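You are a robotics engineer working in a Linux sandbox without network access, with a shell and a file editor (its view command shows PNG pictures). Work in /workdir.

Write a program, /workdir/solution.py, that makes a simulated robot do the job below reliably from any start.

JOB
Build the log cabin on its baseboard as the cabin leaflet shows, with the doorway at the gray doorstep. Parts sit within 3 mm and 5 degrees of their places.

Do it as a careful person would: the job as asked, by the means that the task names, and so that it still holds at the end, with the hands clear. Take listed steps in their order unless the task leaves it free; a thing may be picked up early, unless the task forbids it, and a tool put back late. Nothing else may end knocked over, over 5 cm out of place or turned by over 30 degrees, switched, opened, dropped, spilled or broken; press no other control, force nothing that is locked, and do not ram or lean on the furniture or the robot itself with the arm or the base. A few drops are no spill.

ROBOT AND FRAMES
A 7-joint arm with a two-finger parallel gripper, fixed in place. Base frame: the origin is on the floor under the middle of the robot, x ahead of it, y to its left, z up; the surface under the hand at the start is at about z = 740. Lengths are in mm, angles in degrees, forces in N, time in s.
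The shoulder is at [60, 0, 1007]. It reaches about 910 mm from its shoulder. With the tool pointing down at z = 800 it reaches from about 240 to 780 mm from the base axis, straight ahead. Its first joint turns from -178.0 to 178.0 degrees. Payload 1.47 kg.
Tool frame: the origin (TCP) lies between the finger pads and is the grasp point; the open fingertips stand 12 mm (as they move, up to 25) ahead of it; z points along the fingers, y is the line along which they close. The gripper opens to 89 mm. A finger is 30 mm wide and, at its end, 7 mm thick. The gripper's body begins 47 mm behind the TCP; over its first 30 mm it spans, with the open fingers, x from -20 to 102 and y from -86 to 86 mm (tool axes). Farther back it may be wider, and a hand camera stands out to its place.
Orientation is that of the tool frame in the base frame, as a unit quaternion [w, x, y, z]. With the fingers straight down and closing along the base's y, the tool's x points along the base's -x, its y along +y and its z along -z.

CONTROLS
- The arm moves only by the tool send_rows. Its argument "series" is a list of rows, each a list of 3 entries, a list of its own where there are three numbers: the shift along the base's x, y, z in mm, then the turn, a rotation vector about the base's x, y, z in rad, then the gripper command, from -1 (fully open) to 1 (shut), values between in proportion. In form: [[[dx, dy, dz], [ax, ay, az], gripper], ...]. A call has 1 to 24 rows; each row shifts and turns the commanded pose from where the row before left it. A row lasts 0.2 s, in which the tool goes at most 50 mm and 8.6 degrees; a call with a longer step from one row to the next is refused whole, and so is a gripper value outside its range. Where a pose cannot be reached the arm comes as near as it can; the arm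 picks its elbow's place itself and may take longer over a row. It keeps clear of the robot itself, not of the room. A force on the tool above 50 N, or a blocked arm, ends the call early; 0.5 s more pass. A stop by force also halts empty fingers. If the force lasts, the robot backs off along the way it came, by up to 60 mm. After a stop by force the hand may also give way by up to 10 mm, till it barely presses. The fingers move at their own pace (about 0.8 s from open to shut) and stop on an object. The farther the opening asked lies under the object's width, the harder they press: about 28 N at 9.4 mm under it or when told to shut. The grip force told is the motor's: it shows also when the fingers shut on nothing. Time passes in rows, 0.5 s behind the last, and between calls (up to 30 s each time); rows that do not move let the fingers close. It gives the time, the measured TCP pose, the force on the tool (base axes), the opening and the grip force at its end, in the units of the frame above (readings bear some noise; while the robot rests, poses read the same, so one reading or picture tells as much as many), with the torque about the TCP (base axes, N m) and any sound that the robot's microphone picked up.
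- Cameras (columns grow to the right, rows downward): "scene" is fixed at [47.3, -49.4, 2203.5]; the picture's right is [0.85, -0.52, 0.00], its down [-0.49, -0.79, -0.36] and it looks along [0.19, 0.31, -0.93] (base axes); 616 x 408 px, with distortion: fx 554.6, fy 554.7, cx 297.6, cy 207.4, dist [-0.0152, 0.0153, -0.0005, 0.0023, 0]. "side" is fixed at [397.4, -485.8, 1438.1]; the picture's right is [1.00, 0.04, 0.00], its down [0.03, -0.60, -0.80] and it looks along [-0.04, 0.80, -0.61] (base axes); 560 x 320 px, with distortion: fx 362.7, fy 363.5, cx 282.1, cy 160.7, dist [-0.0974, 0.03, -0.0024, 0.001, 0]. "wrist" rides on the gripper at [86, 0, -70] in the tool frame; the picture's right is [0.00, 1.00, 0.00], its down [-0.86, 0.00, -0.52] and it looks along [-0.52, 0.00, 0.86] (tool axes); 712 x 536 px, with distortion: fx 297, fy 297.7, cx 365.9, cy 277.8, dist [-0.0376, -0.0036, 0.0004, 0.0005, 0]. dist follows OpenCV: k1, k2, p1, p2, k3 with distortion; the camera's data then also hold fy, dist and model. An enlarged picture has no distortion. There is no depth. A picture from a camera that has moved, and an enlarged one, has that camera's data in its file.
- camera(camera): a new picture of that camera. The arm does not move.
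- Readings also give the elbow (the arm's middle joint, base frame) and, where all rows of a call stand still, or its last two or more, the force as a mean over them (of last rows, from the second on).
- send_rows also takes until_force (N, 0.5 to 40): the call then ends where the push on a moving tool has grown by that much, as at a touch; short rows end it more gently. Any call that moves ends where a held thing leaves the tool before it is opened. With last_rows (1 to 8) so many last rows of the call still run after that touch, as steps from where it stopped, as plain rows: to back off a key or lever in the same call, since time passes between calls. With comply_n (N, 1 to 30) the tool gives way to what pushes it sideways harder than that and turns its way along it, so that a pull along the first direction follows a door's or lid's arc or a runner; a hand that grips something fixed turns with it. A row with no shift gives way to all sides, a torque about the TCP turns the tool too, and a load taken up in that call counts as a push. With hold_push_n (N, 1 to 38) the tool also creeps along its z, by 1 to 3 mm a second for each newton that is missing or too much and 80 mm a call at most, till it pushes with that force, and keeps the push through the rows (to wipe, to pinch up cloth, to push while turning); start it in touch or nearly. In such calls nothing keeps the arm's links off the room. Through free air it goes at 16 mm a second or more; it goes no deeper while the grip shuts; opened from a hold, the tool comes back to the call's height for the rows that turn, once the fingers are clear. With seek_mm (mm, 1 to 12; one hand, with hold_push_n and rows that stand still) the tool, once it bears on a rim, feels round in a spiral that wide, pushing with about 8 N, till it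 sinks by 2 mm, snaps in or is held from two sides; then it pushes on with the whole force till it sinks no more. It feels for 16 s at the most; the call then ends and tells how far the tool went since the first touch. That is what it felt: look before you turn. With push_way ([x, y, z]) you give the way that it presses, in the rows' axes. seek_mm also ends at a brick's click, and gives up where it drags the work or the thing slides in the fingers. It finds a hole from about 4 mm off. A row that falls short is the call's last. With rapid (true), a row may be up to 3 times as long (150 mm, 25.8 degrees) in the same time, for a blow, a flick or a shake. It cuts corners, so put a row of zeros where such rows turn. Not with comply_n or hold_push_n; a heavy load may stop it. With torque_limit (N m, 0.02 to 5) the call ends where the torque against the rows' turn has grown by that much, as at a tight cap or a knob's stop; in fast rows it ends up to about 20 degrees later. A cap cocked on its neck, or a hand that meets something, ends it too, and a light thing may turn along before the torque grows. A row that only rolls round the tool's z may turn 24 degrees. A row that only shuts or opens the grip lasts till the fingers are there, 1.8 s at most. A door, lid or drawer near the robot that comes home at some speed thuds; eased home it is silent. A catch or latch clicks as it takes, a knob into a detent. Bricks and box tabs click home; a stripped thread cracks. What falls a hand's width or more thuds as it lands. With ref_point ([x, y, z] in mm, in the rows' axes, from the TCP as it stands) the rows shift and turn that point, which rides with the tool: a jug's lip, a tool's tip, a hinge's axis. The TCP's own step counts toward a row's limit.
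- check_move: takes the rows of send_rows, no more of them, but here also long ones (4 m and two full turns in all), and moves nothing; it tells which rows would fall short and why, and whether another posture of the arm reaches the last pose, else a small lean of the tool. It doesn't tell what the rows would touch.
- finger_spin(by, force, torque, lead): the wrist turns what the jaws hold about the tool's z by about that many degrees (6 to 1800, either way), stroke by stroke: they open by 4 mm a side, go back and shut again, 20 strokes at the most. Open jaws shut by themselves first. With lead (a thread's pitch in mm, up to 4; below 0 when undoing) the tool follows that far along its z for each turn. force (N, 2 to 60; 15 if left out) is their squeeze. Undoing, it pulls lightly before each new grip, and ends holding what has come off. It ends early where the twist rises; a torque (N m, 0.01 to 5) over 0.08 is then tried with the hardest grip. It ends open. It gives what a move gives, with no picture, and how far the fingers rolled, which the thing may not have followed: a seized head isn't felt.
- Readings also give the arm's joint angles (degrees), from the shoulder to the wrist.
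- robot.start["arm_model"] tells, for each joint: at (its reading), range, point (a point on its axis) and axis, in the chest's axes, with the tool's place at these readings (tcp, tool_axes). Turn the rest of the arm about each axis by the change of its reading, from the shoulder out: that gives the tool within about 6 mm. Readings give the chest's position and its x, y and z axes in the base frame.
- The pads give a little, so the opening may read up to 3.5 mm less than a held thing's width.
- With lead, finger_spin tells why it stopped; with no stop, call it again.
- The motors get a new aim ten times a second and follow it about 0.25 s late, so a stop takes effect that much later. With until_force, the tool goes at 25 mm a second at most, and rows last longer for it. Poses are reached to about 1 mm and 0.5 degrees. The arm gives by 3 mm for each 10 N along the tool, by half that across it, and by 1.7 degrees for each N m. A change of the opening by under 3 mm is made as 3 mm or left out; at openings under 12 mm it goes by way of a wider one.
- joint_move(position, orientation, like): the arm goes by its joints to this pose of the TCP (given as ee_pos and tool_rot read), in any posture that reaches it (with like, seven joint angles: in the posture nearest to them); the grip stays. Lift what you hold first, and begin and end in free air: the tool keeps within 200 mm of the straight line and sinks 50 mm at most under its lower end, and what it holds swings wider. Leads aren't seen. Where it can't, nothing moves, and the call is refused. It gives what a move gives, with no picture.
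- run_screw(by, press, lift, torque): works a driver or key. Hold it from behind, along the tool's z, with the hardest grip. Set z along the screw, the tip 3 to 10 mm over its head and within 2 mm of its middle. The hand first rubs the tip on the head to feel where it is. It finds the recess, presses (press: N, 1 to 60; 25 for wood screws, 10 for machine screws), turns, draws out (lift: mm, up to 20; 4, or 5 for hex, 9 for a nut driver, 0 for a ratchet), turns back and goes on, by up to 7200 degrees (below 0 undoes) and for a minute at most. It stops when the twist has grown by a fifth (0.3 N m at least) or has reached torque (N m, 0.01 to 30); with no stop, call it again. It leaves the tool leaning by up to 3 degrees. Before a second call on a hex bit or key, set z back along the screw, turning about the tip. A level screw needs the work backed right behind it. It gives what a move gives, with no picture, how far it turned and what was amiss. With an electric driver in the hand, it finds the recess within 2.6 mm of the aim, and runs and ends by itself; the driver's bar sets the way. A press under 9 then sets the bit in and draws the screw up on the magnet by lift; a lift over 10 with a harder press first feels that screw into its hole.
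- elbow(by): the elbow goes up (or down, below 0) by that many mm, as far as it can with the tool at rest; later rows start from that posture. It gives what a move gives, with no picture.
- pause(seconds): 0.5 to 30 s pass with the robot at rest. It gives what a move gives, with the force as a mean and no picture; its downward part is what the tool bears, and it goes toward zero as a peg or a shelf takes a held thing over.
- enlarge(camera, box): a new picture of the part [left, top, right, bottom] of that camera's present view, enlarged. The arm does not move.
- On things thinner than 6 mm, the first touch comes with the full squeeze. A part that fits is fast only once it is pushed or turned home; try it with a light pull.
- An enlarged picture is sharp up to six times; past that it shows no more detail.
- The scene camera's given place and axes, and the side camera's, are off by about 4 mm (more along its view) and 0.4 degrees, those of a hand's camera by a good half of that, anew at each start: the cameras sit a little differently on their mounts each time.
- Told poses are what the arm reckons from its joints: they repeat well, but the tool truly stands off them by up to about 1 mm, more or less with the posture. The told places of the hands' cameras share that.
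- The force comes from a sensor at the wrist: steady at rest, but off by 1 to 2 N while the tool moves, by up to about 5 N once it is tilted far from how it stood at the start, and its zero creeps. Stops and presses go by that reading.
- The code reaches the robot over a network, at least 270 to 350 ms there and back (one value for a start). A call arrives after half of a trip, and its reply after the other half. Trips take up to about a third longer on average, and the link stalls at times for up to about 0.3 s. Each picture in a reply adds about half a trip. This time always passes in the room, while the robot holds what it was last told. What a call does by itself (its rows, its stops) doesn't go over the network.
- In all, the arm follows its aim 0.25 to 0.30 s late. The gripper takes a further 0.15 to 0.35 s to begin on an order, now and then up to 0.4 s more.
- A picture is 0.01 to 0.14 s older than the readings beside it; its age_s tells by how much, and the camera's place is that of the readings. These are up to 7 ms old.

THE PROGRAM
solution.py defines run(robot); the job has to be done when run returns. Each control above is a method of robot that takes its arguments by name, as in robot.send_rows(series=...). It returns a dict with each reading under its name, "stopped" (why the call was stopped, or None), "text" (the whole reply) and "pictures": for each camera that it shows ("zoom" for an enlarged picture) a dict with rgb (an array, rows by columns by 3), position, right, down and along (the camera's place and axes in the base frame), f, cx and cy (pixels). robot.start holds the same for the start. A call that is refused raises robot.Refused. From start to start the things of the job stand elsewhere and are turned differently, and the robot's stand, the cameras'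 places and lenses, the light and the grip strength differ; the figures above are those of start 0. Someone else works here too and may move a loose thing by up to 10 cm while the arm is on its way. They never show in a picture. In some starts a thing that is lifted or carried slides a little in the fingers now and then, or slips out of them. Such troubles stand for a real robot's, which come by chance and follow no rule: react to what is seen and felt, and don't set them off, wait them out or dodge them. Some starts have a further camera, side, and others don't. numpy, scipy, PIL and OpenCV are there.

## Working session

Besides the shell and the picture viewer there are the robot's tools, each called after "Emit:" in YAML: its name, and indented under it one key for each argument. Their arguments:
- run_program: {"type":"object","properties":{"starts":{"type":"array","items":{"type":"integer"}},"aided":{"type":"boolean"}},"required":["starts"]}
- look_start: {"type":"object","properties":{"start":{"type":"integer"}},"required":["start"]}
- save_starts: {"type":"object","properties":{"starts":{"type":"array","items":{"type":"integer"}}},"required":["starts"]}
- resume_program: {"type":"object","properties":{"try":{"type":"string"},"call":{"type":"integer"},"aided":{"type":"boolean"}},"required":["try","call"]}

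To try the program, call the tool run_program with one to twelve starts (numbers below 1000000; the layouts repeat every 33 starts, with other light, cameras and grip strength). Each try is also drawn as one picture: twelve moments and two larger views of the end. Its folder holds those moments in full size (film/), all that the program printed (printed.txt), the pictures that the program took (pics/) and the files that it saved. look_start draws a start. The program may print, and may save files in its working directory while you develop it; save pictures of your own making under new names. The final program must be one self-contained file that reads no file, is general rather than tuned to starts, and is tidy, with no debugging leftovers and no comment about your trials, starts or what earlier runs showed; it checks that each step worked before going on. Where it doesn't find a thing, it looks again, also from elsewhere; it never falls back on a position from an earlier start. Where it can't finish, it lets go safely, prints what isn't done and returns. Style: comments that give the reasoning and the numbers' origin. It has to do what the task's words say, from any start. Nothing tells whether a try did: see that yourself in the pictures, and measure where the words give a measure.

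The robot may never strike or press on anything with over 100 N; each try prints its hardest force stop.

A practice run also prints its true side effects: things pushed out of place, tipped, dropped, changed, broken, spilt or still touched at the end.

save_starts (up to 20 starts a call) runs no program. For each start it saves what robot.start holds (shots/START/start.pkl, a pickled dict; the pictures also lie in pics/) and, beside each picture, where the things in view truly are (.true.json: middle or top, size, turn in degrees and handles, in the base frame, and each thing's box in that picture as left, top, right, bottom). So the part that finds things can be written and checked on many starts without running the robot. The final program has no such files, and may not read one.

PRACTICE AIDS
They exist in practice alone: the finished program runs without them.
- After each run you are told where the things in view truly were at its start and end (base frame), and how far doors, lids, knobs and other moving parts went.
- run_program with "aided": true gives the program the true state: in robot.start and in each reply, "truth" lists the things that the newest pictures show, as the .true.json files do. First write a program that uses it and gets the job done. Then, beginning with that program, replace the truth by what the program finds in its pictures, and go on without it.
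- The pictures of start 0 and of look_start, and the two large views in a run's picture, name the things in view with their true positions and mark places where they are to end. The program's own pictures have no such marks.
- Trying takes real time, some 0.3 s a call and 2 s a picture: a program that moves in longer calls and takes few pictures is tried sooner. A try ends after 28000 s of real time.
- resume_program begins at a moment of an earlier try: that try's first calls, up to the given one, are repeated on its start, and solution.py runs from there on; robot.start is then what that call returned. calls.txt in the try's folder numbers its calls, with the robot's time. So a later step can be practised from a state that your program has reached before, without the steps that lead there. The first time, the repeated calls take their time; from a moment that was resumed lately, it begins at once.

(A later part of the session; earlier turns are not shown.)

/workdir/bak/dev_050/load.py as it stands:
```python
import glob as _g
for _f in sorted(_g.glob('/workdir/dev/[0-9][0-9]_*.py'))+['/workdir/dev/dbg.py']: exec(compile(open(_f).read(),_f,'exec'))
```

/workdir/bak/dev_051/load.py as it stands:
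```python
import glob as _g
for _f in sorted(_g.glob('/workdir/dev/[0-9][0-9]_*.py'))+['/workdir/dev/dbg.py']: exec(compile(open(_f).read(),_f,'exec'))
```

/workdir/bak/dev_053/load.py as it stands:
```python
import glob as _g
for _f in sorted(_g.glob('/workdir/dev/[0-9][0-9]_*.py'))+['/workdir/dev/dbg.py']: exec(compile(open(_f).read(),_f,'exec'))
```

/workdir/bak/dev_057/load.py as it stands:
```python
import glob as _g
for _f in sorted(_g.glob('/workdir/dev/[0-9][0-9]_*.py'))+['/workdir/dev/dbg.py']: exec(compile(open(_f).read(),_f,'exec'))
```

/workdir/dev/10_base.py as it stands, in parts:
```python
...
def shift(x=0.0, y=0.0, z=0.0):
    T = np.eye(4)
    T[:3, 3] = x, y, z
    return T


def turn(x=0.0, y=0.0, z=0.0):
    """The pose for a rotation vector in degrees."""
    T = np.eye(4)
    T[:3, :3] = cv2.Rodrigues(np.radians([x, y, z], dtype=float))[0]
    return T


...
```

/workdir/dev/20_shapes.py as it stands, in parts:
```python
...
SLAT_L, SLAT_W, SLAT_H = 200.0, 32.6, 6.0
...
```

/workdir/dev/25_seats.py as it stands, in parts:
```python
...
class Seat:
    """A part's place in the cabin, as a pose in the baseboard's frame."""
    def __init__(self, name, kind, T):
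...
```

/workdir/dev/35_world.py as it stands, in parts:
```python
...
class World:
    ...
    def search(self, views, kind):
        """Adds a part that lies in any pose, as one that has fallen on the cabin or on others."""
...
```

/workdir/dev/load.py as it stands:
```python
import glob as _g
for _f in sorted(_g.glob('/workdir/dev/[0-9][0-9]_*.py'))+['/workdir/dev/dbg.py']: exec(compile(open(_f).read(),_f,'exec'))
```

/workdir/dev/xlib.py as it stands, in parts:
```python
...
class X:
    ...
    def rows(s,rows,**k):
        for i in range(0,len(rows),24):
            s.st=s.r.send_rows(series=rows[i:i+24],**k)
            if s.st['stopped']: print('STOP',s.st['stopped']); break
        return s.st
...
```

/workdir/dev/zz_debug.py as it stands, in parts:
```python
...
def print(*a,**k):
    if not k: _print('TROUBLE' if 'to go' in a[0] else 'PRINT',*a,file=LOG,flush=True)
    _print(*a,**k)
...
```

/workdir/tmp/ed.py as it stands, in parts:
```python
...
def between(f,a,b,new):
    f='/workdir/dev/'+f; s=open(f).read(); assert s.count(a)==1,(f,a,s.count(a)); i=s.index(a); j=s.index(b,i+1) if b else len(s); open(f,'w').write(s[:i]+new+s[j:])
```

```bash
cd /workdir; cat dev/40_arm.py dev/50_scout.py
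```

```text
# ---------------------------------------------------------------- the arm

SHOULDER = np.array([60.0, 0.0, 1007.0])
FULL_OPEN = 89.0
SHORT = "the arm fell short"


def upright_hand(yaw):
    """The tool's axes with the fingers straight down and the camera toward `yaw`."""
    return turn(z=yaw) @ turn(x=180)


def bearing(point):
    return heading(point - SHOULDER)


def radius(point):
    return float(np.hypot(*(point - SHOULDER)[:2]))


def stance(T, wrist=None):
    """A tool pose as x, y, z, yaw and lean (a level rotation vector), to be blended linearly.

    The yaw is unwrapped as the last joint needs it, whose zero has the camera
    pointing away from the robot. That joint's reading settles the doubtful half turn.
    """
    axis = np.cross(-UP, T[:3, 2])
    lean = unit(axis) * angle_between(-UP, T[:3, 2])
    ahead = bearing(T[:3, 3]) - (0.0 if wrist is None else wrist)
    yaw = ahead + wrap(heading((turn(*-lean) @ T)[:3, 0]) - ahead)
    return np.r_[T[:3, 3], yaw, lean[:2]]


def posed(s):
    return shift(*s[:3]) @ turn(s[4], s[5]) @ upright_hand(s[3])


def strain(T):
    """How awkward a tool pose is: 0 when easy, 1 at the arm's limits."""
    # The link lengths are those of the arm's model: the wrist lies 247 mm behind the TCP and
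    # 76 mm to the robot's side, and the stretched arm takes it 649 mm from the shoulder.
    way = T[:3, 2]
    out = T[:3, 3] - 247.0 * way - SHOULDER
    span = np.linalg.norm(out - 76.0 * unit(out - way * (out @ way)))
    wrist = abs(stance(T)[3] - bearing(T[:3, 3]))
    nearest = min(radius(T[:3, 3]), radius(SHOULDER + out))
    # Swung 107 degrees to the left, the elbow has to dodge the robot's mast. That is done for a
    # part that lies there, but not for a mere look or to set a part down.
    mast = min(0.9, (heading(out) - 85.0) / 19.0)
    # In turn: the arm stretched, the arm folded, the hand by the robot, the last joint at its end.
    return max(0.0, (span - 590.0) / 52.0, (250.0 - span) / 110.0, (250.0 - nearest) / 100.0,
               (wrist - 110.0) / 55.0, mast)


def shell(x0, x1, y0, y1, z0, z1, step):
    """Points on the faces of a box."""
    lines = [np.linspace(a, b, math.ceil(abs(b - a) / step) + 1)
             for a, b in ((x0, x1), (y0, y1), (z0, z1))]
    points = np.stack(np.meshgrid(*lines), -1).reshape(-1, 3)
    return points[((points == [x0, y0, z0]) | (points == [x1, y1, z1])).any(1)]


@functools.lru_cache(None)
def hand_points(opening):
    """Points on the hand in the tool frame. All but the fingers have 5 mm to spare."""
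    tip, half = tip_ahead(opening), opening / 2
    # A finger is 7 mm thick at its end and 32 mm at its joint, 60 mm farther back.
    fingers = [(x, side * (half + share * (7 + 0.42 * back)), tip - back)
               for x in (-15, -7.5, 0, 7.5, 15) for side in (-1, 1) for share in (0, 0.5, 1)
               for back in (0, 2.5, 5, 8, 12, 16, 21, 28, 36, 44)]
    return np.vstack([fingers,
                      shell(-25, 25, -half - 46, half + 46, -90, tip - 50, 12),     # linkage
                      shell(-43, 43, -62, 62, -150, -77, 16),                       # housing
                      shell(60, 107, -28, 28, -150, -50, 14),                       # camera
                      shell(-67, 55, -55, 55, -310, -95, 28)])                      # wrist


class Arm:
    """Moves the tool along straight, eased legs and keeps the newest readings."""

    def __init__(self, robot):
        self.robot, self.readings = robot, robot.start
        self.asked = FULL_OPEN
        # The pose readings are biased against the told place of the hand's camera.
        # Everything is measured by that camera, so its pictures set the bias.
        self.bias = np.zeros(6)
        # Rows add up on the commanded pose, which the tool misses by some 0.3 mm at random.
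        self.aim = self.pose
        self.agree_with(View(robot.start["pictures"]["wrist"]), 1.0)

    @property
    def pose(self):
        w, x, y, z = self.readings["tool_rot"]
        axes = turn(*self.bias[3:])[:3, :3] @ Rotation.from_quat([x, y, z, w]).as_matrix()
        return frame(axes, self.readings["ee_pos"] + self.bias[:3])

    @property
    def opening(self):
        return self.readings["opening"]

    @property
    def stance(self):
        return stance(self.aim, self.readings["joint angles"][6])

    def agree_with(self, view, share=0.15):
        before = self.pose
        self.bias += share * np.r_[(view.tool - before)[:3, 3], twist(view.tool @ inv(before))[3:]]
        self.aim = self.pose @ inv(before) @ self.aim

    def _rows(self, poses):
        grip = float(np.clip(1 - 2 * self.asked / FULL_OPEN, -1, 1))
        return [[(b[:3, 3] - a[:3, 3]).tolist(),
                 Rotation.from_matrix(b[:3, :3] @ a[:3, :3].T).as_rotvec().tolist(), grip]
                for a, b in zip([self.aim] + poses, poses)]

    def send(self, poses, **options):
        """Goes through the poses, one for each row. Returns why it was stopped, or None."""
        for first in range(0, len(poses), 24):
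            batch = poses[first:first + 24]
            self.readings = self.robot.send_rows(series=self._rows(batch), **options)
            self.aim = batch[-1]
            if self.readings["stopped"] or "out of reach" in self.readings["text"]:
                self.aim = self.pose
                return self.readings["stopped"] or SHORT
        for _ in range(4):
            if np.linalg.norm((self.pose - self.aim)[:3, 3]) < 4:
                return None
            self.readings = self.robot.pause(seconds=0.5)      # the arm lags on fast swings
        self.aim = self.pose
        return SHORT

    def path(self, goals, step=48.0, swing=8.0):
        """Poses for rows of at most `step` mm and `swing` degrees, slower near each goal."""
        poses, a = [], self.stance
        for goal in goals:
            b = stance(goal)
            rows = max(np.linalg.norm((b - a)[:3]) / step,
                       np.linalg.norm((b - a)[3:]) * 1.05 / swing)
            count = math.ceil(rows + 1.2) if rows > 0.3 else 1
            pace = np.minimum(1.0, np.minimum(np.arange(count), np.arange(count)[::-1]) * 0.6 + 0.4)
            poses += [posed(a + (b - a) * share) for share in pace.cumsum() / pace.sum()]
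            a = b
        return poses

    def move(self, *goals, step=48.0, swing=8.0, **options):
        return self.send(self.path(goals, step, swing), **options)

    def settle(self, share=0.2):
        """Waits in free air till the tool is at rest, and learns where rows really lead."""
        for _ in range(5):
            before = self.pose
            self.readings = self.robot.pause(seconds=0.5)
            if np.linalg.norm(twist(inv(before) @ self.pose)) < 0.6:
                break
        self.aim = blend(self.aim, self.pose, share)

    @property
    def winding(self):
        """Rows let joints 1 and 3 drift against each other, till one of them comes to its end."""
        return abs(self.readings["joint angles"][2])

    def raise_elbow(self):
        if self.winding > 35:
            self.readings = self.robot.elbow(by=200)
            self.aim = blend(self.aim, self.pose, 0.5)

    def unwind(self, T):
        """Goes by the joints to a pose in free air, in a posture like that of the start."""
        ahead = bearing(T[:3, 3])
        x, y, z, w = Rotation.from_matrix(T[:3, :3]).as_quat()
        self.readings = self.robot.joint_move(
            position=T[:3, 3].tolist(), orientation=[w, x, y, z],
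            like=[ahead, 0.0, 0.0, 100.0, 0.0, 80.0, ahead - stance(T)[3]])
        self.aim = self.pose

    def grip(self, opening):
        self.asked = opening
        self.send([self.aim])


# ---------------------------------------------------------------- getting about and looking

SIGHT = unit([-0.19, 0.0, 0.98])   # the middle of what the hand's camera sees past the fingers
HIGH = 1040.0                      # with the tool this high, nothing on the table is in the way


class Trouble(Exception):
    """A step didn't work out. The message says how."""


def aimed(target, distance, yaw, sight):
    """The tool pose from which the hand's camera sees the target along that sight line."""
    T = upright_hand(yaw)
    now = T[:3, :3] @ SIGHT
    T = turn(*unit(np.cross(now, sight)) * angle_between(now, sight)) @ T
    return shift(*target - distance * sight - carry(T, EYE[:3, 3])) @ T


def vantages(target, distance, yaw, sight):
    """Reachable tool poses for seeing the target, from the wished one to ever less alike."""
    changes = itertools.product((0, -30, 30, -60, 60), range(0, 61, 10), range(0, 360, 30),
                                (0, 50, 100, 170, 250))
    for swing, tilt, way, more in sorted(changes, key=lambda c: abs(c[0]) / 3 + c[1] + c[3] / 5):
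        line = turn(*tilt * level(way))[:3, :3] @ sight
        if line[2] < -0.55 and (tilt or not way):
            T = aimed(target, distance + more, yaw + swing, line)
            if strain(T) < 0.85:
                yield T


def eased(T):
    """The pose, drawn in toward the robot or out from it as far as the arm's reach asks."""
    way = level(bearing(T[:3, 3]))
    poses = [shift(*gap * way) @ T for gap in sorted(range(-200, 201, 20), key=abs)]
    return min(poses, key=lambda pose: round(max(0.8, strain(pose)), 2))


class Scout:
    """Moves the hand about the table without touching anything, and keeps the map of it."""

    def __init__(self, robot):
        self.robot, self.arm = robot, Arm(robot)
        self.lens = View(robot.start["pictures"]["wrist"])
        self.mount, self.cast = np.eye(4), np.zeros(2)
        self.world, self.mapped = None, False
        self.surveys = 0
        self.held, self.hold = None, None      # the part in the hand, and its pose in the tool's
        self.droop = 0.0                       # how much lower than that it may have come to hang

    def room(self, T, enough=15.0, world=None):
        """How far the hand, with what it holds, stays from everything when the tool is at T."""
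        points = hand_points(round(self.arm.opening))
        if self.held:
            part = carry(self.hold, self.held.shape.at[::4])
            points = np.vstack([points, part, part - self.droop * T[2, :3]])
        return (world or self.world).clearance(carry(T, points), (), enough)

    def way_to(self, goal):
        """The lowest free way to the goal: up, across (or in a bow round the robot) and down."""
        start, world = self.arm.aim, self.world
        if world is None:
            return shift(z=max(0.0, HIGH - start[2, 3])) @ start, goal
        if min(self.room(start), self.room(goal)) < 1:
            world = world.tightened()
        ends = [(T, self.room(T, world=world) - 2) for T in (start, goal)]
        ease = max(0.97, strain(start), strain(goal)) + 0.02

        def is_clear(T, margin):
            # Fast rows cut corners, so the hand keeps its margin. Only straight over the way's ends
            # may it be as near to things as it is at these.
            for end, room in ends:
                aside = np.r_[(T - end)[:2, 3], twist(inv(end) @ T)[3:]]
                margin = min(margin, room + 0.3 * np.linalg.norm(aside))
            return self.room(T, world=world) > margin

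        middle = posed((self.arm.stance + stance(goal)) / 2)
        wide = shift(*(450 - radius(middle[:3, 3])) * level(bearing(middle[:3, 3]))) @ middle
        ways = [[goal]]
        for height in np.arange(min(start[2, 3], goal[2, 3]), HIGH + 100, 25.0):
            a, b, c, d = (eased(shift(z=max(0.0, height - T[2, 3])) @ T)
                          for T in (start, middle, wide, goal))
            ways += [[a, d, goal], [a, b, d, goal], [a, c, d, goal]]
        for margin, way in itertools.product((13.0, 7.0, 2.5), ways):
            poses = self.arm.path(way, step=15.0, swing=6.0)
            if all(strain(T) < ease for T in poses) and all(is_clear(T, margin) for T in poses):
                return way
        raise Trouble("there is no free way for the hand")

    def travel(self, goal):
        """Goes there in free air. Where its joints must swing far, the arm needs a second go."""
        arm = self.arm
        for attempt, pace in enumerate((1.0, 0.6, 0.6, 0.4, 0.4)):
            stop = arm.move(*self.way_to(goal), step=48.0 * pace, swing=8.0 * pace)
            if stop not in (None, SHORT):
                break
            arm.raise_elbow()
            if not stop and (arm.winding < 70 or attempt > 1):
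                return
            if arm.winding >= 70 or attempt == 2:
                self.straighten()
        raise Trouble(stop)

    def straighten(self):
        """Resets the arm's posture. A move by the joints may sink by 50 mm, so the hand goes up."""
        arm = self.arm
        ahead = min(bearing(arm.aim[:3, 3]), 85.0)
        rest = shift(*SHOULDER[:2], HIGH + 40) @ turn(z=ahead) @ shift(x=530) @ upright_hand(0)
        stop = arm.move(*self.way_to(rest))
        if stop not in (None, SHORT):
            raise Trouble(stop)
        if arm.pose[2, 3] > HIGH - 80:
            # If the joints find no way, nothing moves, and the present posture has to do.
            with contextlib.suppress(self.robot.Refused):
                arm.unwind(rest)

    def go(self, *goals, **options):
        stop = self.arm.move(*goals, **options)
        if stop:
            raise Trouble(stop)

    def shot(self, points):
        """An enlarged picture of the points and their surroundings from where the hand is."""
        self.arm.settle()
        self.lens.T = self.arm.pose @ EYE
        pixels = self.lens.project(points)[0]
        # Outside these bounds the picture shows only the hand or is blurred by the lens.
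        low = np.clip(pixels.min(0), [60, 0], [560, 280])
        high = np.clip(pixels.max(0), low + 100, [660, 380])
        picture = self.robot.enlarge(camera="wrist", box=[int(c) for c in (*low, *high)])
        view = View(picture["pictures"]["zoom"], self.arm.opening, self.mount, self.cast)
        self.arm.agree_with(view)
        return view

    def look(self, target, span, distance, yaw, sight):
        """A picture of all within `span` of the target, from as near the wished place as may be."""
        for T in vantages(target, distance, yaw, sight):
            if self.room(T, enough=25.0) >= 25.0 if self.world else T[2, 3] >= HIGH:
                self.travel(T)
                return self.shot(target + [span * level(angle) for angle in range(0, 360, 30)])
        raise Trouble("there is no place to look from")

    def look_across(self, body, swing=0.0):
        """Two pictures of a part, 20 degrees to either side of it, which gives its height."""
        across = 0.36 * level(heading(body.T[:3, 0]) + 90 + swing)
        across *= np.sign(across @ (body.middle - self.arm.pose[:3, 3]) + 1e-6)
        length = body.size[0]
        return [self.look(body.middle, length / 2 + 45, 170 + 0.6 * length,
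                          bearing(body.middle), unit(side * across - UP)) for side in (1, -1)]

    def find_table(self):
        """Finds the table with the fixed camera; if that fails, the hand's camera looks round."""
        scene = View(self.robot.camera(camera="scene")["pictures"]["scene"])
        scene.cast = colour_cast([scene])
        table, views = find_table([scene]), []
        here = self.arm.pose[:3, 3]
        for swing, tilt in itertools.product((-100, -50, 0, 50, 100), (20, 55)):
            if table is None:
                yaw = bearing(here) + swing
                self.travel(eased(shift(*here[:2], HIGH + 100) @ turn(*tilt * level(yaw - 90))
                                  @ upright_hand(yaw)))
                self.arm.settle()
                picture = self.robot.camera(camera="wrist")["pictures"]["wrist"]
                views.append(View(picture, FULL_OPEN))
        if views:
            table = find_table(self.balance(views))
        if table is None:
            raise Trouble("the table isn't to be seen")
        return table

    def balance(self, views):
        self.cast = colour_cast(views)
        for view in views:
            view.cast = self.cast
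        return views

    def survey(self, table):
        """Pictures of the table's front part in two rows, which overlap by half.

        Each new survey looks from other places than the last.
        """
        sight = unit(0.2 * min(self.surveys, 1) * level(137.0 * self.surveys) - UP)
        self.surveys += 1
        side = np.sign(carry(inv(table), self.arm.pose[:3, 3])[0] + 1e-6)
        spots = [(side * way * u, depth - TABLE[1] / 2, 10.0)
                 for way, depth in ((1, 110), (-1, 300)) for u in (460, 230, 0, -230, -460)]
        return [self.look(spot, 270.0, 400.0, heading(table[:3, 1]), sight)
                for spot in carry(table, spots)]

    def look_round(self):
        """Pictures of the cabin from above and from four sides, each time from other ones."""
        middle = carry(self.world.base.T, [0, 0, 40])
        ahead, swing = heading(self.world.table[:3, 1]), 34.0 * self.surveys % 90 - 45
        self.surveys += 1
        sights = [unit(slant * level(ahead + swing + way) - UP)
                  for slant, way in ((0.5, 90), (0.5, 0), (0.5, -90), (0.4, 180), (0, 0))]
        return [self.look(middle, 170.0, 290.0, ahead, sight) for sight in sights]

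    def map_table(self):
        """Makes the map, and calibrates the hand's camera on the baseboard."""
        self.world, self.mount = None, np.eye(4)
        table = self.find_table()
        views = self.balance(self.survey(table))
        table = next(T for T in (find_table(views), table) if T is not None)
        base = find_base(views, table)
        if base is None:
            raise Trouble("the baseboard isn't to be seen")
        self.world = World(views, table, base)
        self.world.discover(views)
        # Seen from all round, the baseboard tells how the camera sits on the hand,
        # except for how high; a touch between the sills supplies that.
        ahead = heading(table[:3, 1])
        for swing, tilt, way in ((0, 25, 180), (0, 20, 0), (75, 22, 150), (75, 12, -90),
                                 (-75, 12, 90), (-75, 22, 210)):
            sight = -unit(UP + math.tan(math.radians(tilt)) * level(ahead + way))
            views.append(self.look(base.T[:3, 3], 170.0, 270.0, ahead + swing, sight))
        fit([base], views, [4, 4, 4, 0.1, 0.1, 1], self.world.loose)
        base.T = shift(z=self.feel(base.T) - base.T[2, 3]) @ base.T
        self.mount = fit([base], views, [4, 4, 0.2, 0.1, 0.1, 1], self.world.loose, (4, 2, 1.5),
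                         mount_slack=[3, 3, 3, 0.4, 0.4, 0.4])
        if base.match < 0.6:
            raise Trouble("the pictures of the baseboard don't agree")
        self.world = World(views, table, base)
        self.world.discover(views)
        self.world.infer_rails()
        self.mapped = True

    def feel(self, spot):
        """The height at which the shut fingers touch down on a spot of the baseboard."""
        self.arm.grip(0.0)
        T = min((spot @ shift(z=tip_ahead(0)) @ upright_hand(yaw) for yaw in (0, 180)), key=strain)
        self.travel(shift(z=40) @ T)
        self.go(shift(z=14) @ T)
        touched = self.arm.move(shift(z=-10) @ T, step=2.0, until_force=3.5)
        height = self.arm.pose[2, 3] - tip_ahead(0)
        self.go(shift(z=50) @ T)
        if not touched or abs(height - TABLE_Z - BASE_H) > 4:
            raise Trouble("the fingers didn't meet the baseboard")
        return height

    def examine(self, body, again=False):
        """Looks at a loose part closely and tells anew what lies there."""
        world, seen, middle = self.world, body.T, body.middle
        views = self.look_across(body, again * 45.0 * (-1) ** self.surveys)
        fallen = world.on_base(body) or world.raised(body)
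        world.loose.remove(body)
        if fallen and world.confirm(body, views):
            return body
        found = [new for new in world.revise(views, middle) if new.kind == body.kind]
        for new in found:
            if np.linalg.norm(new.middle - middle) < 25:
                return new
        if not (found or fallen) and world.confirm(body, views):       # it may lean on another
            return body
        if again:
            raise Trouble(f"the {body.name} isn't where it was seen")
        # Either it has moved, and gets a look of its own there, or it shows badly from here.
        if not found:
            body.T = seen
            world.loose.append(body)
        return self.examine(found[0] if found else body, again=True)

    def take_stock(self):
        """Surveys the table anew, and searches for the parts that are then still missing."""
        world = self.world
        views = self.survey(world.table)
        world.start_afresh(views)
        for first in (True, False):
            if not (world.missing or first and world.surplus):
                return
            views += self.look_round()
            # Of a kind that there are too many of, some may be pieces of the missing part.
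            world.loose = [body for body in world.loose if body.kind not in world.surplus
                           or body.match > 0.6 and not (world.on_base(body) or world.raised(body))]
            for kind in list(world.missing.elements()):
                world.search(views, kind)
            world.discover(views)
```

```bash
cd /workdir; cat tmp/slip.py; cat dev/zz_debug.py | head -130; cat dev/res.sh; ls runs | tail -30
```

```text
import glob,re,collections,numpy as np
picks=collections.Counter(); slips=collections.Counter(); slid=collections.Counter(); T=collections.defaultdict(list); nruns=0; per=[]
for f in glob.glob('/workdir/runs/0[45]*_start*/log.txt'):
    L=open(f).read().splitlines()
    if not any('SLIP' in l for l in L): 
        per.append(0); continue
    kind=None; n=0
    for l in L:
        m=re.search(r' examine (?:AGAIN )?(\w+) ',l)
        if m: kind=m[1]
        if re.search(r'^\d+  pick ',l): picks[kind]+=1
        m=re.search(r'SLIP at \[(.*)\] t (\S+) since grip (\S+)',l)
        if m: slips[kind]+=1; T[kind].append(float(m[3])); n+=1
        if 'has slid' in l: slid[kind]+=1
    per.append(n)
print(picks,slips,slid,collections.Counter(per),sep='\n')
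for k in T: print(k,np.sort(T[k]).round(0))


# ======================= DEV ONLY
import pickle, time, traceback
np.set_printoptions(precision=1,suppress=True,linewidth=200)
LOG=open('log.txt','w')
def say(*a):
    print(*a,file=LOG,flush=True)
def desc(b):
    T=b.T; return '%s %s yaw %.1f pitch %.1f roll %.1f m %.2f'%(b.kind,b.middle.round(1),heading(T[:3,0]),math.degrees(math.asin(np.clip(T[2,0],-1,1))),math.degrees(math.atan2(T[2,1],T[2,2])),b.match)
def overlay(view,bodies,others=(),s=1.0,gam=0.7):
    im=cv2.resize((255*(view.rgb.clip(0,255)/255)**gam).astype('u1'),None,fx=s,fy=s,interpolation=cv2.INTER_CUBIC)
    for b in bodies:
        e=Edges(b,view,list(bodies)+list(others),1.5)
        if not e.count: continue
        g,w=e.pull(np.zeros(e.count),0.4)
        for u,ww,su in zip(view.project(e.at)[0],w,e.sure):
            c=((0,255,0) if su else (0,255,255)) if ww>.4 else ((255,0,0) if su else (255,0,255))
            cv2.circle(im,tuple(int(x) for x in ((u+.5)*s-.5)*16),16,c,-1,cv2.LINE_AA,4)
    return im
class Counting:
    def __init__(s,r): s.r=r; s.n=0; s.start=r.start; s.Refused=r.Refused; s.last=r.start; s.pics={}
    def __getattr__(s,k):
        f=getattr(s.r,k)
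        def g(**kw):
            s.n+=1; j0=s.last.get('joint angles'); out=f(**kw); s.last=out
            if out.get('stopped') and 'as much as was asked' not in out['stopped']: say('   !',s.n,k,out['stopped'],out.get('contact_force'))
            if k=='send_rows' and VERBOSE: say(s.n,out['text'][:VERBOSE])
            if k=='joint_move': say('   unwind',s.n,j0,out['joint angles'],out['text'][:60])
            if 'sound' in out and out['sound']: say('   sound',s.n,out['sound'])
            return out
        return g
def wrap_method(cls,name,after):
    f=getattr(cls,name)
    def g(self,*a,**k):
        r=f(self,*a,**k); after(self,r,*a,**k); return r
    setattr(cls,name,g)
def state(self):
    w=self.world; pk=lambda L:[(b.kind,b.T,b.shape.points if b.kind=='lump' else None) for b in L]
    return dict(n=self.robot.n,mount=self.mount,cast=self.cast,bias=self.arm.bias,aim=self.arm.aim,asked=self.arm.asked,table=w.table,base=w.base.T,
        placed=pk(w.placed),seats=[SEATS.index(b.seat) for b in w.placed],loose=pk(w.loose),boards=pk(w.boards),lumps=pk(w.lumps),rails=pk(w.rails),drifts=[b.drift for b in w.placed],lens=(self.lens.f,self.lens.centre))
def world_of(S):
    w=World.__new__(World); w.table=S['table']; w.base=Body('base',S['base']); w.misses=[]; w.grid=Grid(w.table @ shift(z=4), *TABLE / 2 - 12, 3.0)
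    for k in ('placed','loose','boards','lumps','rails'): setattr(w,k,[Body(a,T,None if P is None else Shape([('table',P)])) for a,T,P in S.get(k,[])])
    for b,d in zip(w.placed,S.get('drifts',[])): b.drift=d
    for b,k in zip(w.placed,S.get('seats',range(20))): b.seat=SEATS[k]
    w.base.match=1
    return w
def revive(robot,S):
    global RESUMED; RESUMED=1
    self=Builder.__new__(Builder); robot.n=S['n']; self.robot=robot
    a=self.arm=Arm.__new__(Arm); a.robot=robot; a.readings=robot.start; a.bias=S['bias']; a.aim=S['aim'] if np.linalg.norm((a.pose-S['aim'])[:3,3])<3 else a.pose; a.asked=S['asked']
    self.lens=View.__new__(View); self.lens.f,self.lens.centre=S['lens']
    self.mount,self.cast,self.world,self.held,self.hold=S['mount'],S['cast'],world_of(S),None,None
    self.surveys=1; self.used=[]; self.droop=0.0; self.mapped=True; self.checked=True; self.settings=collections.Counter()
    return self
VERBOSE=0; RESUME=None; TEST=None
def a_shot(self,v,*a): v.n=self.robot.n; self.views=getattr(self,'views',[])[-3:]+[v]
wrap_method(Scout,'shot',a_shot)
def a_map(self,r):
    w=self.world; say(self.robot.n,'map',desc(w.base),'mount',twist(self.mount).round(2).tolist(),'tz %.1f'%w.table[2,3],'boards',len(w.boards),'lumps',len(w.lumps),'rails',len(w.rails),{k:sum(b.kind==k for b in w.loose) for k in TWINS})
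wrap_method(Scout,'map_table',a_map)
wrap_method(Scout,'examine',lambda s,r,b,again=False:say(s.robot.n,' examine'+' AGAIN'*again,desc(r)))
wrap_method(Handler,'pick',lambda s,r,g,**k:say(s.robot.n,' pick',desc(g.body),'hold',twist(g.hold@turn(x=180))[:3],'lean %.0f'%angle_between(g.T[:3,2],-UP),'open %.1f -> %.1f'%(g.opening,s.arm.opening)))
wrap_method(Handler,'put',lambda s,r,p:say(s.robot.n,' put',desc(s.world.loose[-1])))
wrap_method(Handler,'shove',lambda s,r,a,*b:say(s.robot.n,' shove',a[:3,3],b[-1][:3,3]))
_stock=Scout.take_stock
def take_stock(self):
    pickle.dump(state(self),open('k%04d.pkl'%self.robot.n,'wb')); say(self.robot.n,' stock: missing',dict(self.world.missing),'surplus',dict(self.world.surplus))
    _stock(self); w=self.world
    say(self.robot.n,' stock done: missing',dict(w.missing),'surplus',dict(w.surplus),[desc(b) for b in w.loose if w.on_base(b) or w.raised(b)])
Scout.take_stock=take_stock
_send=Arm.send
def send(self,poses,**k):
    j0=self.readings['joint angles']; s0=self.stance
    r=_send(self,poses,**k)
    if r and 'short' in r: say('   short: from',s0,j0,'\n   to',stance(poses[-1]),'strain %.2f'%max(map(strain,poses)),'\n   at',self.stance,self.readings['joint angles'],self.readings['contact_force'])
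    if r and 'left the tool' in r: say('   SLIP at',self.pose[:3,3],'t %.1f'%self.readings['clock'],'since grip %.1f'%(self.readings['clock']-getattr(self,'tgrip',0)),'opening',self.opening)
    if k.get('until_force')==4 and getattr(self,'target',None) is not None:
        say('   h %.1f'%(self.pose-self.target)[2,3],bool(r)); self.target=None
    return r
Arm.send=send
def a_grip(s,r,o):
    if o==0: s.tgrip=s.readings['clock']
wrap_method(Arm,'grip',a_grip)
_line_up=Builder.line_up
def line_up(self,*a):
    h,b,n=self.hold,self.world.base.T,getattr(self,'views',[None])[-1]
    try:
        self.arm.target=_line_up(self,*a); return self.arm.target
    finally:
        if self.held and self.views[-1] is not n:
            say(self.robot.n,' line_up dhold',twist(shift(z=-15)@self.hold@inv(h)@shift(z=15)).round(2).tolist(),'m %.2f'%self.held.match,'dbase',twist(inv(b)@self.world.base.T)[[0,1,5]].round(2).tolist(),'m %.2f'%self.world.base.match)
            v=self.views[-1]; self.held.T=v.tool@self.hold
            cv2.imwrite('o%04d.jpg'%v.n,overlay(v,self.world.cabin+[self.held])[...,::-1])
Builder.line_up=line_up
def a_mis(s,r,b,seat):
    d=twist(inv(s.world.base.T@seat.T)@min((b.T@t for t in TWINS[b.kind]),key=lambda T:np.linalg.norm(T-s.world.base.T@seat.T)))
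    say(s.robot.n,'==',seat.name,'off %.2f'%share_of_tolerance(r),d,'m %.2f'%b.match,'t %.0f'%s.arm.readings['clock'])
    for v in s.views[-2:]: cv2.imwrite('o%04d.jpg'%v.n,overlay(v,[b],s.world.cabin)[...,::-1])
wrap_method(Builder,'misfit',a_mis)
_advance=Builder.advance
def advance(self):
    pickle.dump(state(self),open('s%04d.pkl'%self.robot.n,'wb')); say(self.robot.n,'fetch',self.undone[0].name if self.undone else 'nothing')
    return _advance(self)
Builder.advance=advance
_print=print
def print(*a,**k):
    if not k: _print('TROUBLE' if 'to go' in a[0] else 'PRINT',*a,file=LOG,flush=True)
    _print(*a,**k)
_run=run
def run(robot):
    try:
        if RESUME:
            import base64; b=revive(Counting(robot),pickle.loads(base64.b64decode(RESUME)))
            if TEST: TEST(b)
            else: b.build(); b.retire(); say('undone',[s.name for s in b.undone])
        elif TEST:
            b=Builder(Counting(robot)); b.map_table(); pickle.dump(state(b),open('s%04d.pkl'%b.robot.n,'wb')); TEST(b)
        else: _run(Counting(robot))
        say('END')
    except Exception: say(traceback.format_exc()); print(traceback.format_exc()[-200:])
wrap_method(Handler,'drag',lambda s,r,a,b:say(s.robot.n,' drag',a[:3,3],b[:3,3],s.arm.readings['text'][:0]))
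#!/bin/bash
# usage: res.sh runs/NNN_startS call [extra files] -> solution.py that resumes from the saved state
cd /workdir; f=$(printf "%s/s%04d.pkl" $1 $2); shift; shift
echo "RESUME='$(base64 -w0 $f)'" > tmp/resume.py; dev/mk.sh dev/zz_debug.py tmp/resume.py "$@"
053_start120
053_start121
053_start122
053_start123
054_start118
055_start124
055_start125
055_start126
055_start127
055_start128
055_start129
055_start130
055_start131
055_start132
055_start133
055_start134
055_start135
056_start126
057_start136
057_start137
057_start138
057_start139
057_start140
057_start141
057_start142
057_start143
057_start144
057_start145
057_start146
057_start147
```

```bash
cd /workdir; python3 tmp/slip.py; cat > tmp/t6.py <<'E'
import glob,re,collections,numpy as np
D=collections.defaultdict(list); nprone=0
for f in sorted(glob.glob('/workdir/runs/0[45]*_start*/log.txt')):
    L=open(f).read().splitlines()
    kind=None; rows=[]
    for l in L:
        m=re.search(r' pick (\w+) ',l)
        if m: kind=m[1]; first=True
        m=re.search(r'line_up dhold \[(.*?)\] m (\S+)',l)
        if m and first:
            v=[float(x) for x in m[1].split(',')]; rows.append((kind,v,float(m[2]))); first=False
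    if any('SLIP' in l or 'has slid' in l for l in L):
        for k,v,m in rows: D[k].append(v+[m])
for k in D:
    a=np.array(D[k]); print(k,len(a),'z:',np.sort(a[:,2])[-14:].round(1),'\n   swivel',np.sort(abs(a[:,4]))[-10:].round(1),'\n  x',np.sort(abs(a[:,0]))[-10:].round(1))
E
python3 tmp/t6.py
```

```text
Counter({'end': 200, 'door': 187, 'slat': 148, 'long': 144, 'gable': 77})
Counter({'slat': 38, 'door': 15, 'long': 13, 'end': 12, 'gable': 2})
Counter({'gable': 5, 'long': 2, 'slat': 1, 'door': 1})
Counter({0: 62, 2: 11, 1: 9, 5: 5, 3: 4, 4: 3})
slat [ 3.  3.  3.  3.  3.  3.  4.  4.  4.  5.  6.  6.  6.  6.  6.  6.  6.  6.
  6.  7.  7.  7.  7.  7.  7.  8.  8.  9.  9. 10. 10. 12. 12. 12. 13. 14.
 15. 21.]
long [3. 3. 3. 3. 3. 4. 4. 6. 6. 6. 6. 7. 7.]
door [ 3.  3.  3.  3.  5.  5.  5.  6.  6.  6.  6.  6.  6.  7. 63.]
end [ 3.  4.  5.  5.  5.  5.  6.  6.  6.  6.  6. 55.]
gable [ 6. 40.]
end 231 z: [0.6 0.6 0.7 0.8 0.8 0.9 1.  1.1 1.1 1.1 1.2 1.2 1.3 1.4] 
   swivel [0.6 0.6 0.6 0.6 0.6 0.7 0.7 0.8 1.6 2. ] 
  x [1.  1.  1.  1.  1.  1.  1.1 1.2 1.2 1.2]
long 157 z: [0.3 0.3 0.3 0.3 0.3 0.4 0.4 0.4 0.7 0.8 0.9 1.9 2.2 2.9] 
   swivel [1.1 1.2 1.3 1.3 1.3 1.4 3.2 3.4 3.6 4.3] 
  x [1.2 1.3 1.3 1.4 1.5 1.5 1.6 1.6 1.7 1.8]
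door 156 z: [0.3 0.4 0.4 0.5 0.6 0.7 0.8 0.8 0.9 0.9 1.2 1.3 1.5 3. ] 
   swivel [2.  2.2 2.2 2.4 2.4 2.4 2.5 2.9 3.1 3.4] 
  x [1.2 1.2 1.3 1.4 1.4 1.6 1.6 1.9 2.  2.1]
gable 92 z: [0.1 0.2 0.2 0.2 0.2 0.2 0.4 0.4 0.4 0.5 0.6 0.6 0.8 6.6] 
   swivel [0.5 0.6 0.6 0.6 0.6 0.8 0.9 1.  8.2 8.3] 
  x [2.5 2.8 3.  3.  3.1 3.2 3.3 4.8 5.1 5.8]
slat 144 z: [0.  0.  0.  0.  0.  0.1 0.1 0.1 0.1 0.1 0.1 0.2 0.2 0.2] 
   swivel [0.5 0.6 0.6 0.6 0.6 0.6 0.6 0.8 0.8 1. ] 
  x [1.  1.  1.1 1.1 1.1 1.2 1.2 1.3 2.1 3.3]
```

```bash
cd /workdir; cat tmp/ex.py; grep -n -A60 "SLIP" runs/057_start147/log.txt | tail -75 | cut -c1-220
```

```text
exec(open('/workdir/dev/load.py').read())
def looks(run,a,b):
    return [int(l.split()[0]) for l in open('/workdir/runs/%s/calls.txt'%run) if l.strip().endswith('enlarge') and a<int(l.split()[0])<=b]
def case(run,n):
    S=pickle.load(open('/workdir/runs/%s/s%04d.pkl'%(run,n),'rb')); w=world_of(S)
    return S,w
def views_of(run,S,ns):
    return [View(loadpic(picfile(run,k)),S['asked'] if S['asked']>5 else 0,S['mount'],S['cast']) for k in ns]
125-781  drag [492.2 225.4 792.1] [497.7 217.1 792.1] 
126-781 fetch right doorway log of course 4
127-788  examine door [497.7 218.5 756.6] yaw -50.1 pitch -0.0 roll 90.0 m 0.68
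128-798  drag [497.7 218.5 792.1] [503.3 210.2 792.1] 
129-798 fetch right doorway log of course 4
130-804  examine door [503.6 212.4 756.6] yaw -50.0 pitch -0.0 roll 90.0 m 0.67
131-814  drag [503.6 212.4 792.1] [489.2 226.3 792.1] 
132-814 fetch right doorway log of course 4
133-822  examine door [489.7 225.9 756.6] yaw -49.9 pitch -0.0 roll 90.0 m 0.63
134-832  shove [452.  270.6 784.2] [496.5 217.9 784.2]
135-832 fetch right doorway log of course 4
136-845  examine AGAIN door [532.4 178.8 756.6] yaw -46.1 pitch -0.0 roll 90.0 m 0.64
137-845  examine door [532.4 178.8 756.6] yaw -46.1 pitch -0.0 roll 90.0 m 0.64
--
219:   SLIP at [306.6 439.5 936.1] t 2410.2 since grip 10.2 opening 0.0
220-TROUBLE With 3 parts to go: stopped in row 1: the held thing left the tool; the commanded pose is now the measured one.
221-1290  stock: missing {'slat': 1} surplus {}
222-   unwind 1336 [-60.3, -18.7, 118.7, 84.8, 16.4, 86.2, -11.6] [66.4, 10.4, 3.9, 85.6, -0.7, 83.8, 0.6] clock: 2487.8
223-ee_pos: [243.3, 497.2, 1080.2]
224-tool_rot: [-0.0
225-1365  stock done: missing {'slat': 1} surplus {} []
226-1365 fetch lower front roof slat
227-1372 == lower back roof slat off 0.30 [ 0.7  0.3  0.   1.5 -0.1 -0.3] m 0.69 t 2553
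228-1372 fetch lower front roof slat
229-1378  examine slat [539.9 219.8 760.4] yaw 137.1 pitch 0.0 roll -0.0 m 0.52
230-1387  pick slat [539.1 220.  760.4] yaw 136.8 pitch 0.0 roll -0.0 m 0.68 hold [-12.   0.  23.] lean 0 open 52.6 -> 32.8
231-1391  line_up dhold [0.05, 0.17, -0.35, -0.01, 0.48, -0.18] m 0.72 dbase [-0.46, 0.02, 0.15] m 0.56
232-   h -1.8 False
233-1403 == lower front roof slat off 0.85 [-2.5  0.6  0.2  1.5 -0.1 -0.3] m 0.75 t 2612
234-1411  shove [239.5 530.7 868.2] [245.1 524.4 868.2]
235-1417 == lower front roof slat off 0.36 [-0.9  0.6  0.2  1.6 -0.1 -0.3] m 0.75 t 2637
236-1417 fetch upper back roof slat
237-1424  examine slat [578.  260.9 760.4] yaw 137.0 pitch 0.0 roll -0.0 m 0.53
238-1434  pick slat [577.9 261.  760.4] yaw 136.8 pitch 0.0 roll -0.0 m 0.72 hold [-12.   0.  23.] lean 0 open 52.6 -> 32.8
239-1437  line_up dhold [1.27, 0.21, -0.21, -0.01, 0.3, 0.01] m 0.72 dbase [-0.65, -0.33, -0.02] m 0.76
240-   h -0.4 False
241-1449 == upper back roof slat off 0.66 [ 1.4 -1.   0.9  2.1 -0.2 -0.3] m 0.64 t 2696
242-1449 fetch upper front roof slat
243-TROUBLE With 1 parts to go: no roof slat is to be seen.
244-1450  stock: missing {'slat': 1} surplus {}
245-   unwind 1496 [15.0, 23.0, 69.8, 84.4, -21.2, 87.6, 14.3] [67.9, 10.6, 2.1, 85.4, -0.5, 84.2, 0.5] clock: 2777.4
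246-ee_pos: [243.7, 496.7, 1080.0]
247-tool_rot: [0.00
248-1523  stock done: missing {} surplus {} ['slat [395.1 523.8 753.7] yaw -49.1 pitch 0.7 roll 126.0 m 0.46']
249-1523 fetch upper front roof slat
250-1535  examine AGAIN slat [417.1 517.  758.4] yaw -48.8 pitch -0.5 roll 77.6 m 0.59
251-1535  examine slat [417.1 517.  758.4] yaw -48.8 pitch -0.5 roll 77.6 m 0.59
252-TROUBLE With 1 parts to go: the roof slat can't be gripped.
253-1536  stock: missing {} surplus {}
254-1602  stock done: missing {} surplus {} ['slat [390.7 524.4 750. ] yaw 131.4 pitch -0.4 roll 38.2 m 0.62']
255-1602 fetch upper front roof slat
256-1608  examine slat [397.8 521.3 756.6] yaw 130.0 pitch 4.4 roll -14.6 m 0.48
257-1618  pick slat [320.8 439.  848.4] yaw -48.9 pitch -0.1 roll 31.7 m 0.69 hold [-12.   0.  23.] lean 32 open 44.6 -> 32.8
258-1625  put slat [482.8 239.  760. ] yaw -135.0 pitch -0.2 roll -0.3 m 0.69
259-1625 fetch lower front roof slat
260-TROUBLE With 2 parts to go: the roof slat isn't where it was seen.
261-1641  stock: missing {'slat': 1} surplus {}
262-1693  stock done: missing {} surplus {} ['slat [416.1 522.8 785.1] yaw -48.5 pitch -0.7 roll 82.5 m 0.38']
263-1693 fetch lower front roof slat
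264-1707  examine AGAIN slat [399.1 531.  738.8] yaw -48.8 pitch -0.7 roll 78.4 m 0.59
265-1707  examine slat [399.1 531.  738.8] yaw -48.8 pitch -0.7 roll 78.4 m 0.59
266-TROUBLE With 2 parts to go: the roof slat can't be gripped.
267-1708  stock: missing {} surplus {}
268-1761  stock done: missing {} surplus {} ['slat [419.3 492.  749.5] yaw -48.5 pitch 1.8 roll 139.3 m 0.43']
269-1761 fetch lower front roof slat
270-1768  examine slat [418.3 500.2 745.1] yaw -48.8 pitch -0.4 roll 57.1 m 0.59
271-TROUBLE With 2 parts to go: the roof slat can't be gripped.
272-1769  stock: missing {} surplus {}
273-   unwind 1814 [-72.3, -14.0, 135.0, 85.3, 10.0, 84.7, -7.1] [67.3, 10.2, 2.4, 85.9, -0.2, 83.7, 0.4] clock: 3365.9
274-ee_pos: [245.7, 495.6, 1080.0]
275-tool_rot: [-0.0
276-1842  stock done: missing {'slat': 1} surplus {} []
277-1842 fetch lower front roof slat
278-1850 == lower back roof slat off 0.29 [ 0.6  0.5 -0.3  0.1 -0.1 -0.3] m 0.72 t 3431
279-1856 == upper back roof slat off 0.55 [ 1.5  0.7 -0.3  2.1 -0.2 -0.3] m 0.64 t 3439
```

```bash
cd /workdir; cp -r dev bak/dev_057b; cat > tmp/e58.py <<'E'
exec(open('/workdir/tmp/ed.py').read())
# 1. release
between('25_seats.py','    def __init__(self, name, kind, T):','def leaflet_seats','''    def __init__(self, name, kind, T, over=2.0):
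        self.name, self.kind, self.T = name, kind, T
        self.entries = [T]         # the poses in which the part may be let go
        if kind == "slat":
            # Square to the back slope the hand would be out of reach, and its lower finger would
            # land on the slat below. So a slat is let go less steep than the roof and a little over
            # it, and then slides down to its stop. The farther off the cabin stands, the less steep
            # it has to be. It must not come down on top of the stop, so it starts up the slope by
            # what its lower edge drifts: 0.6 mm for each mm of the fall, 1/3 mm for each degree.
            edge = shift(y=SLAT_W / 2, z=-SLAT_H / 2)
            self.entries = [T @ shift(0, 0.8 + 0.6 * over + less / 3, over) @ edge @ turn(x=-less)
                            @ inv(edge) for less in (7, 10, 13, 17, 21, 26, 31, 36)]


''')
between('25_seats.py','    return seats + [Seat(f"{row}','SEATS = leaflet','''    for k, row in enumerate(("lower", "upper")):
        for side, yaw in (("back", 180), ("front", 0)):
            T = turn(z=yaw) @ eave @ shift(y=(k + 0.5) * SLAT_W, z=SLAT_H / 2)
            # At the last slat the upper finger has to open over the slat across the ridge.
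            over = 5.0 if (row, side) == ("upper", "front") else 2.0
            seats.append(Seat(f"{row} {side} roof slat", "slat", T, over))
    return seats


''')
E
python3 tmp/e58.py; cat tmp/ed.py; sed -n 12,60p dev/25_seats.py
```

```text
def sub(f,a,b):
    f='/workdir/dev/'+f; s=open(f).read(); assert s.count(a)==1,(f,a,s.count(a)); open(f,'w').write(s.replace(a,b))
def between(f,a,b,new):
    f='/workdir/dev/'+f; s=open(f).read(); assert s.count(a)==1,(f,a,s.count(a)); i=s.index(a); j=s.index(b,i+1) if b else len(s); open(f,'w').write(s[:i]+new+s[j:])

    def __init__(self, name, kind, T, over=2.0):
        self.name, self.kind, self.T = name, kind, T
        self.entries = [T]         # the poses in which the part may be let go
        if kind == "slat":
            # Square to the back slope the hand would be out of reach, and its lower finger would
            # land on the slat below. So a slat is let go less steep than the roof and a little over
            # it, and then slides down to its stop. The farther off the cabin stands, the less steep
            # it has to be. It must not come down on top of the stop, so it starts up the slope by
            # what its lower edge drifts: 0.6 mm for each mm of the fall, 1/3 mm for each degree.
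            edge = shift(y=SLAT_W / 2, z=-SLAT_H / 2)
            self.entries = [T @ shift(0, 0.8 + 0.6 * over + less / 3, over) @ edge @ turn(x=-less)
                            @ inv(edge) for less in (7, 10, 13, 17, 21, 26, 31, 36)]


def leaflet_seats():
    """The cabin leaflet's steps 2 to 10. Each course lies half a log over the one before."""
    seats = []
    for course in range(1, 8):
        z = course * LOG_H / 2
        sides = (("left", -1), ("right", 1))
        if course % 2:
            kind = "end" if course < 7 else "gable"
            parts = [(side, kind, shift(s * BAY_X, 0, z) @ turn(z=90)) for side, s in sides]
        else:
            parts = [("back", "long", shift(0, BAY_Y, z))]
            parts += [("front", "long", shift(0, -BAY_Y, z))] if course == 6 else [
                (side, "door", shift(s * (BAY_X - 18.5), -BAY_Y, z) @ turn(z=90 - s * 90))
                for side, s in sides]
        seats += [Seat(f"{side} {NAMES[kind]} of course {course}", kind, T)
                  for side, kind, T in parts]
    eave = shift(0, -EAVE_X, 3 * LOG_H + EAVE_Z) @ turn(x=SLOPE)
    for k, row in enumerate(("lower", "upper")):
        for side, yaw in (("back", 180), ("front", 0)):
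            T = turn(z=yaw) @ eave @ shift(y=(k + 0.5) * SLAT_W, z=SLAT_H / 2)
            # At the last slat the upper finger has to open over the slat across the ridge.
            over = 5.0 if (row, side) == ("upper", "front") else 2.0
            seats.append(Seat(f"{row} {side} roof slat", "slat", T, over))
    return seats


SEATS = leaflet_seats()
```

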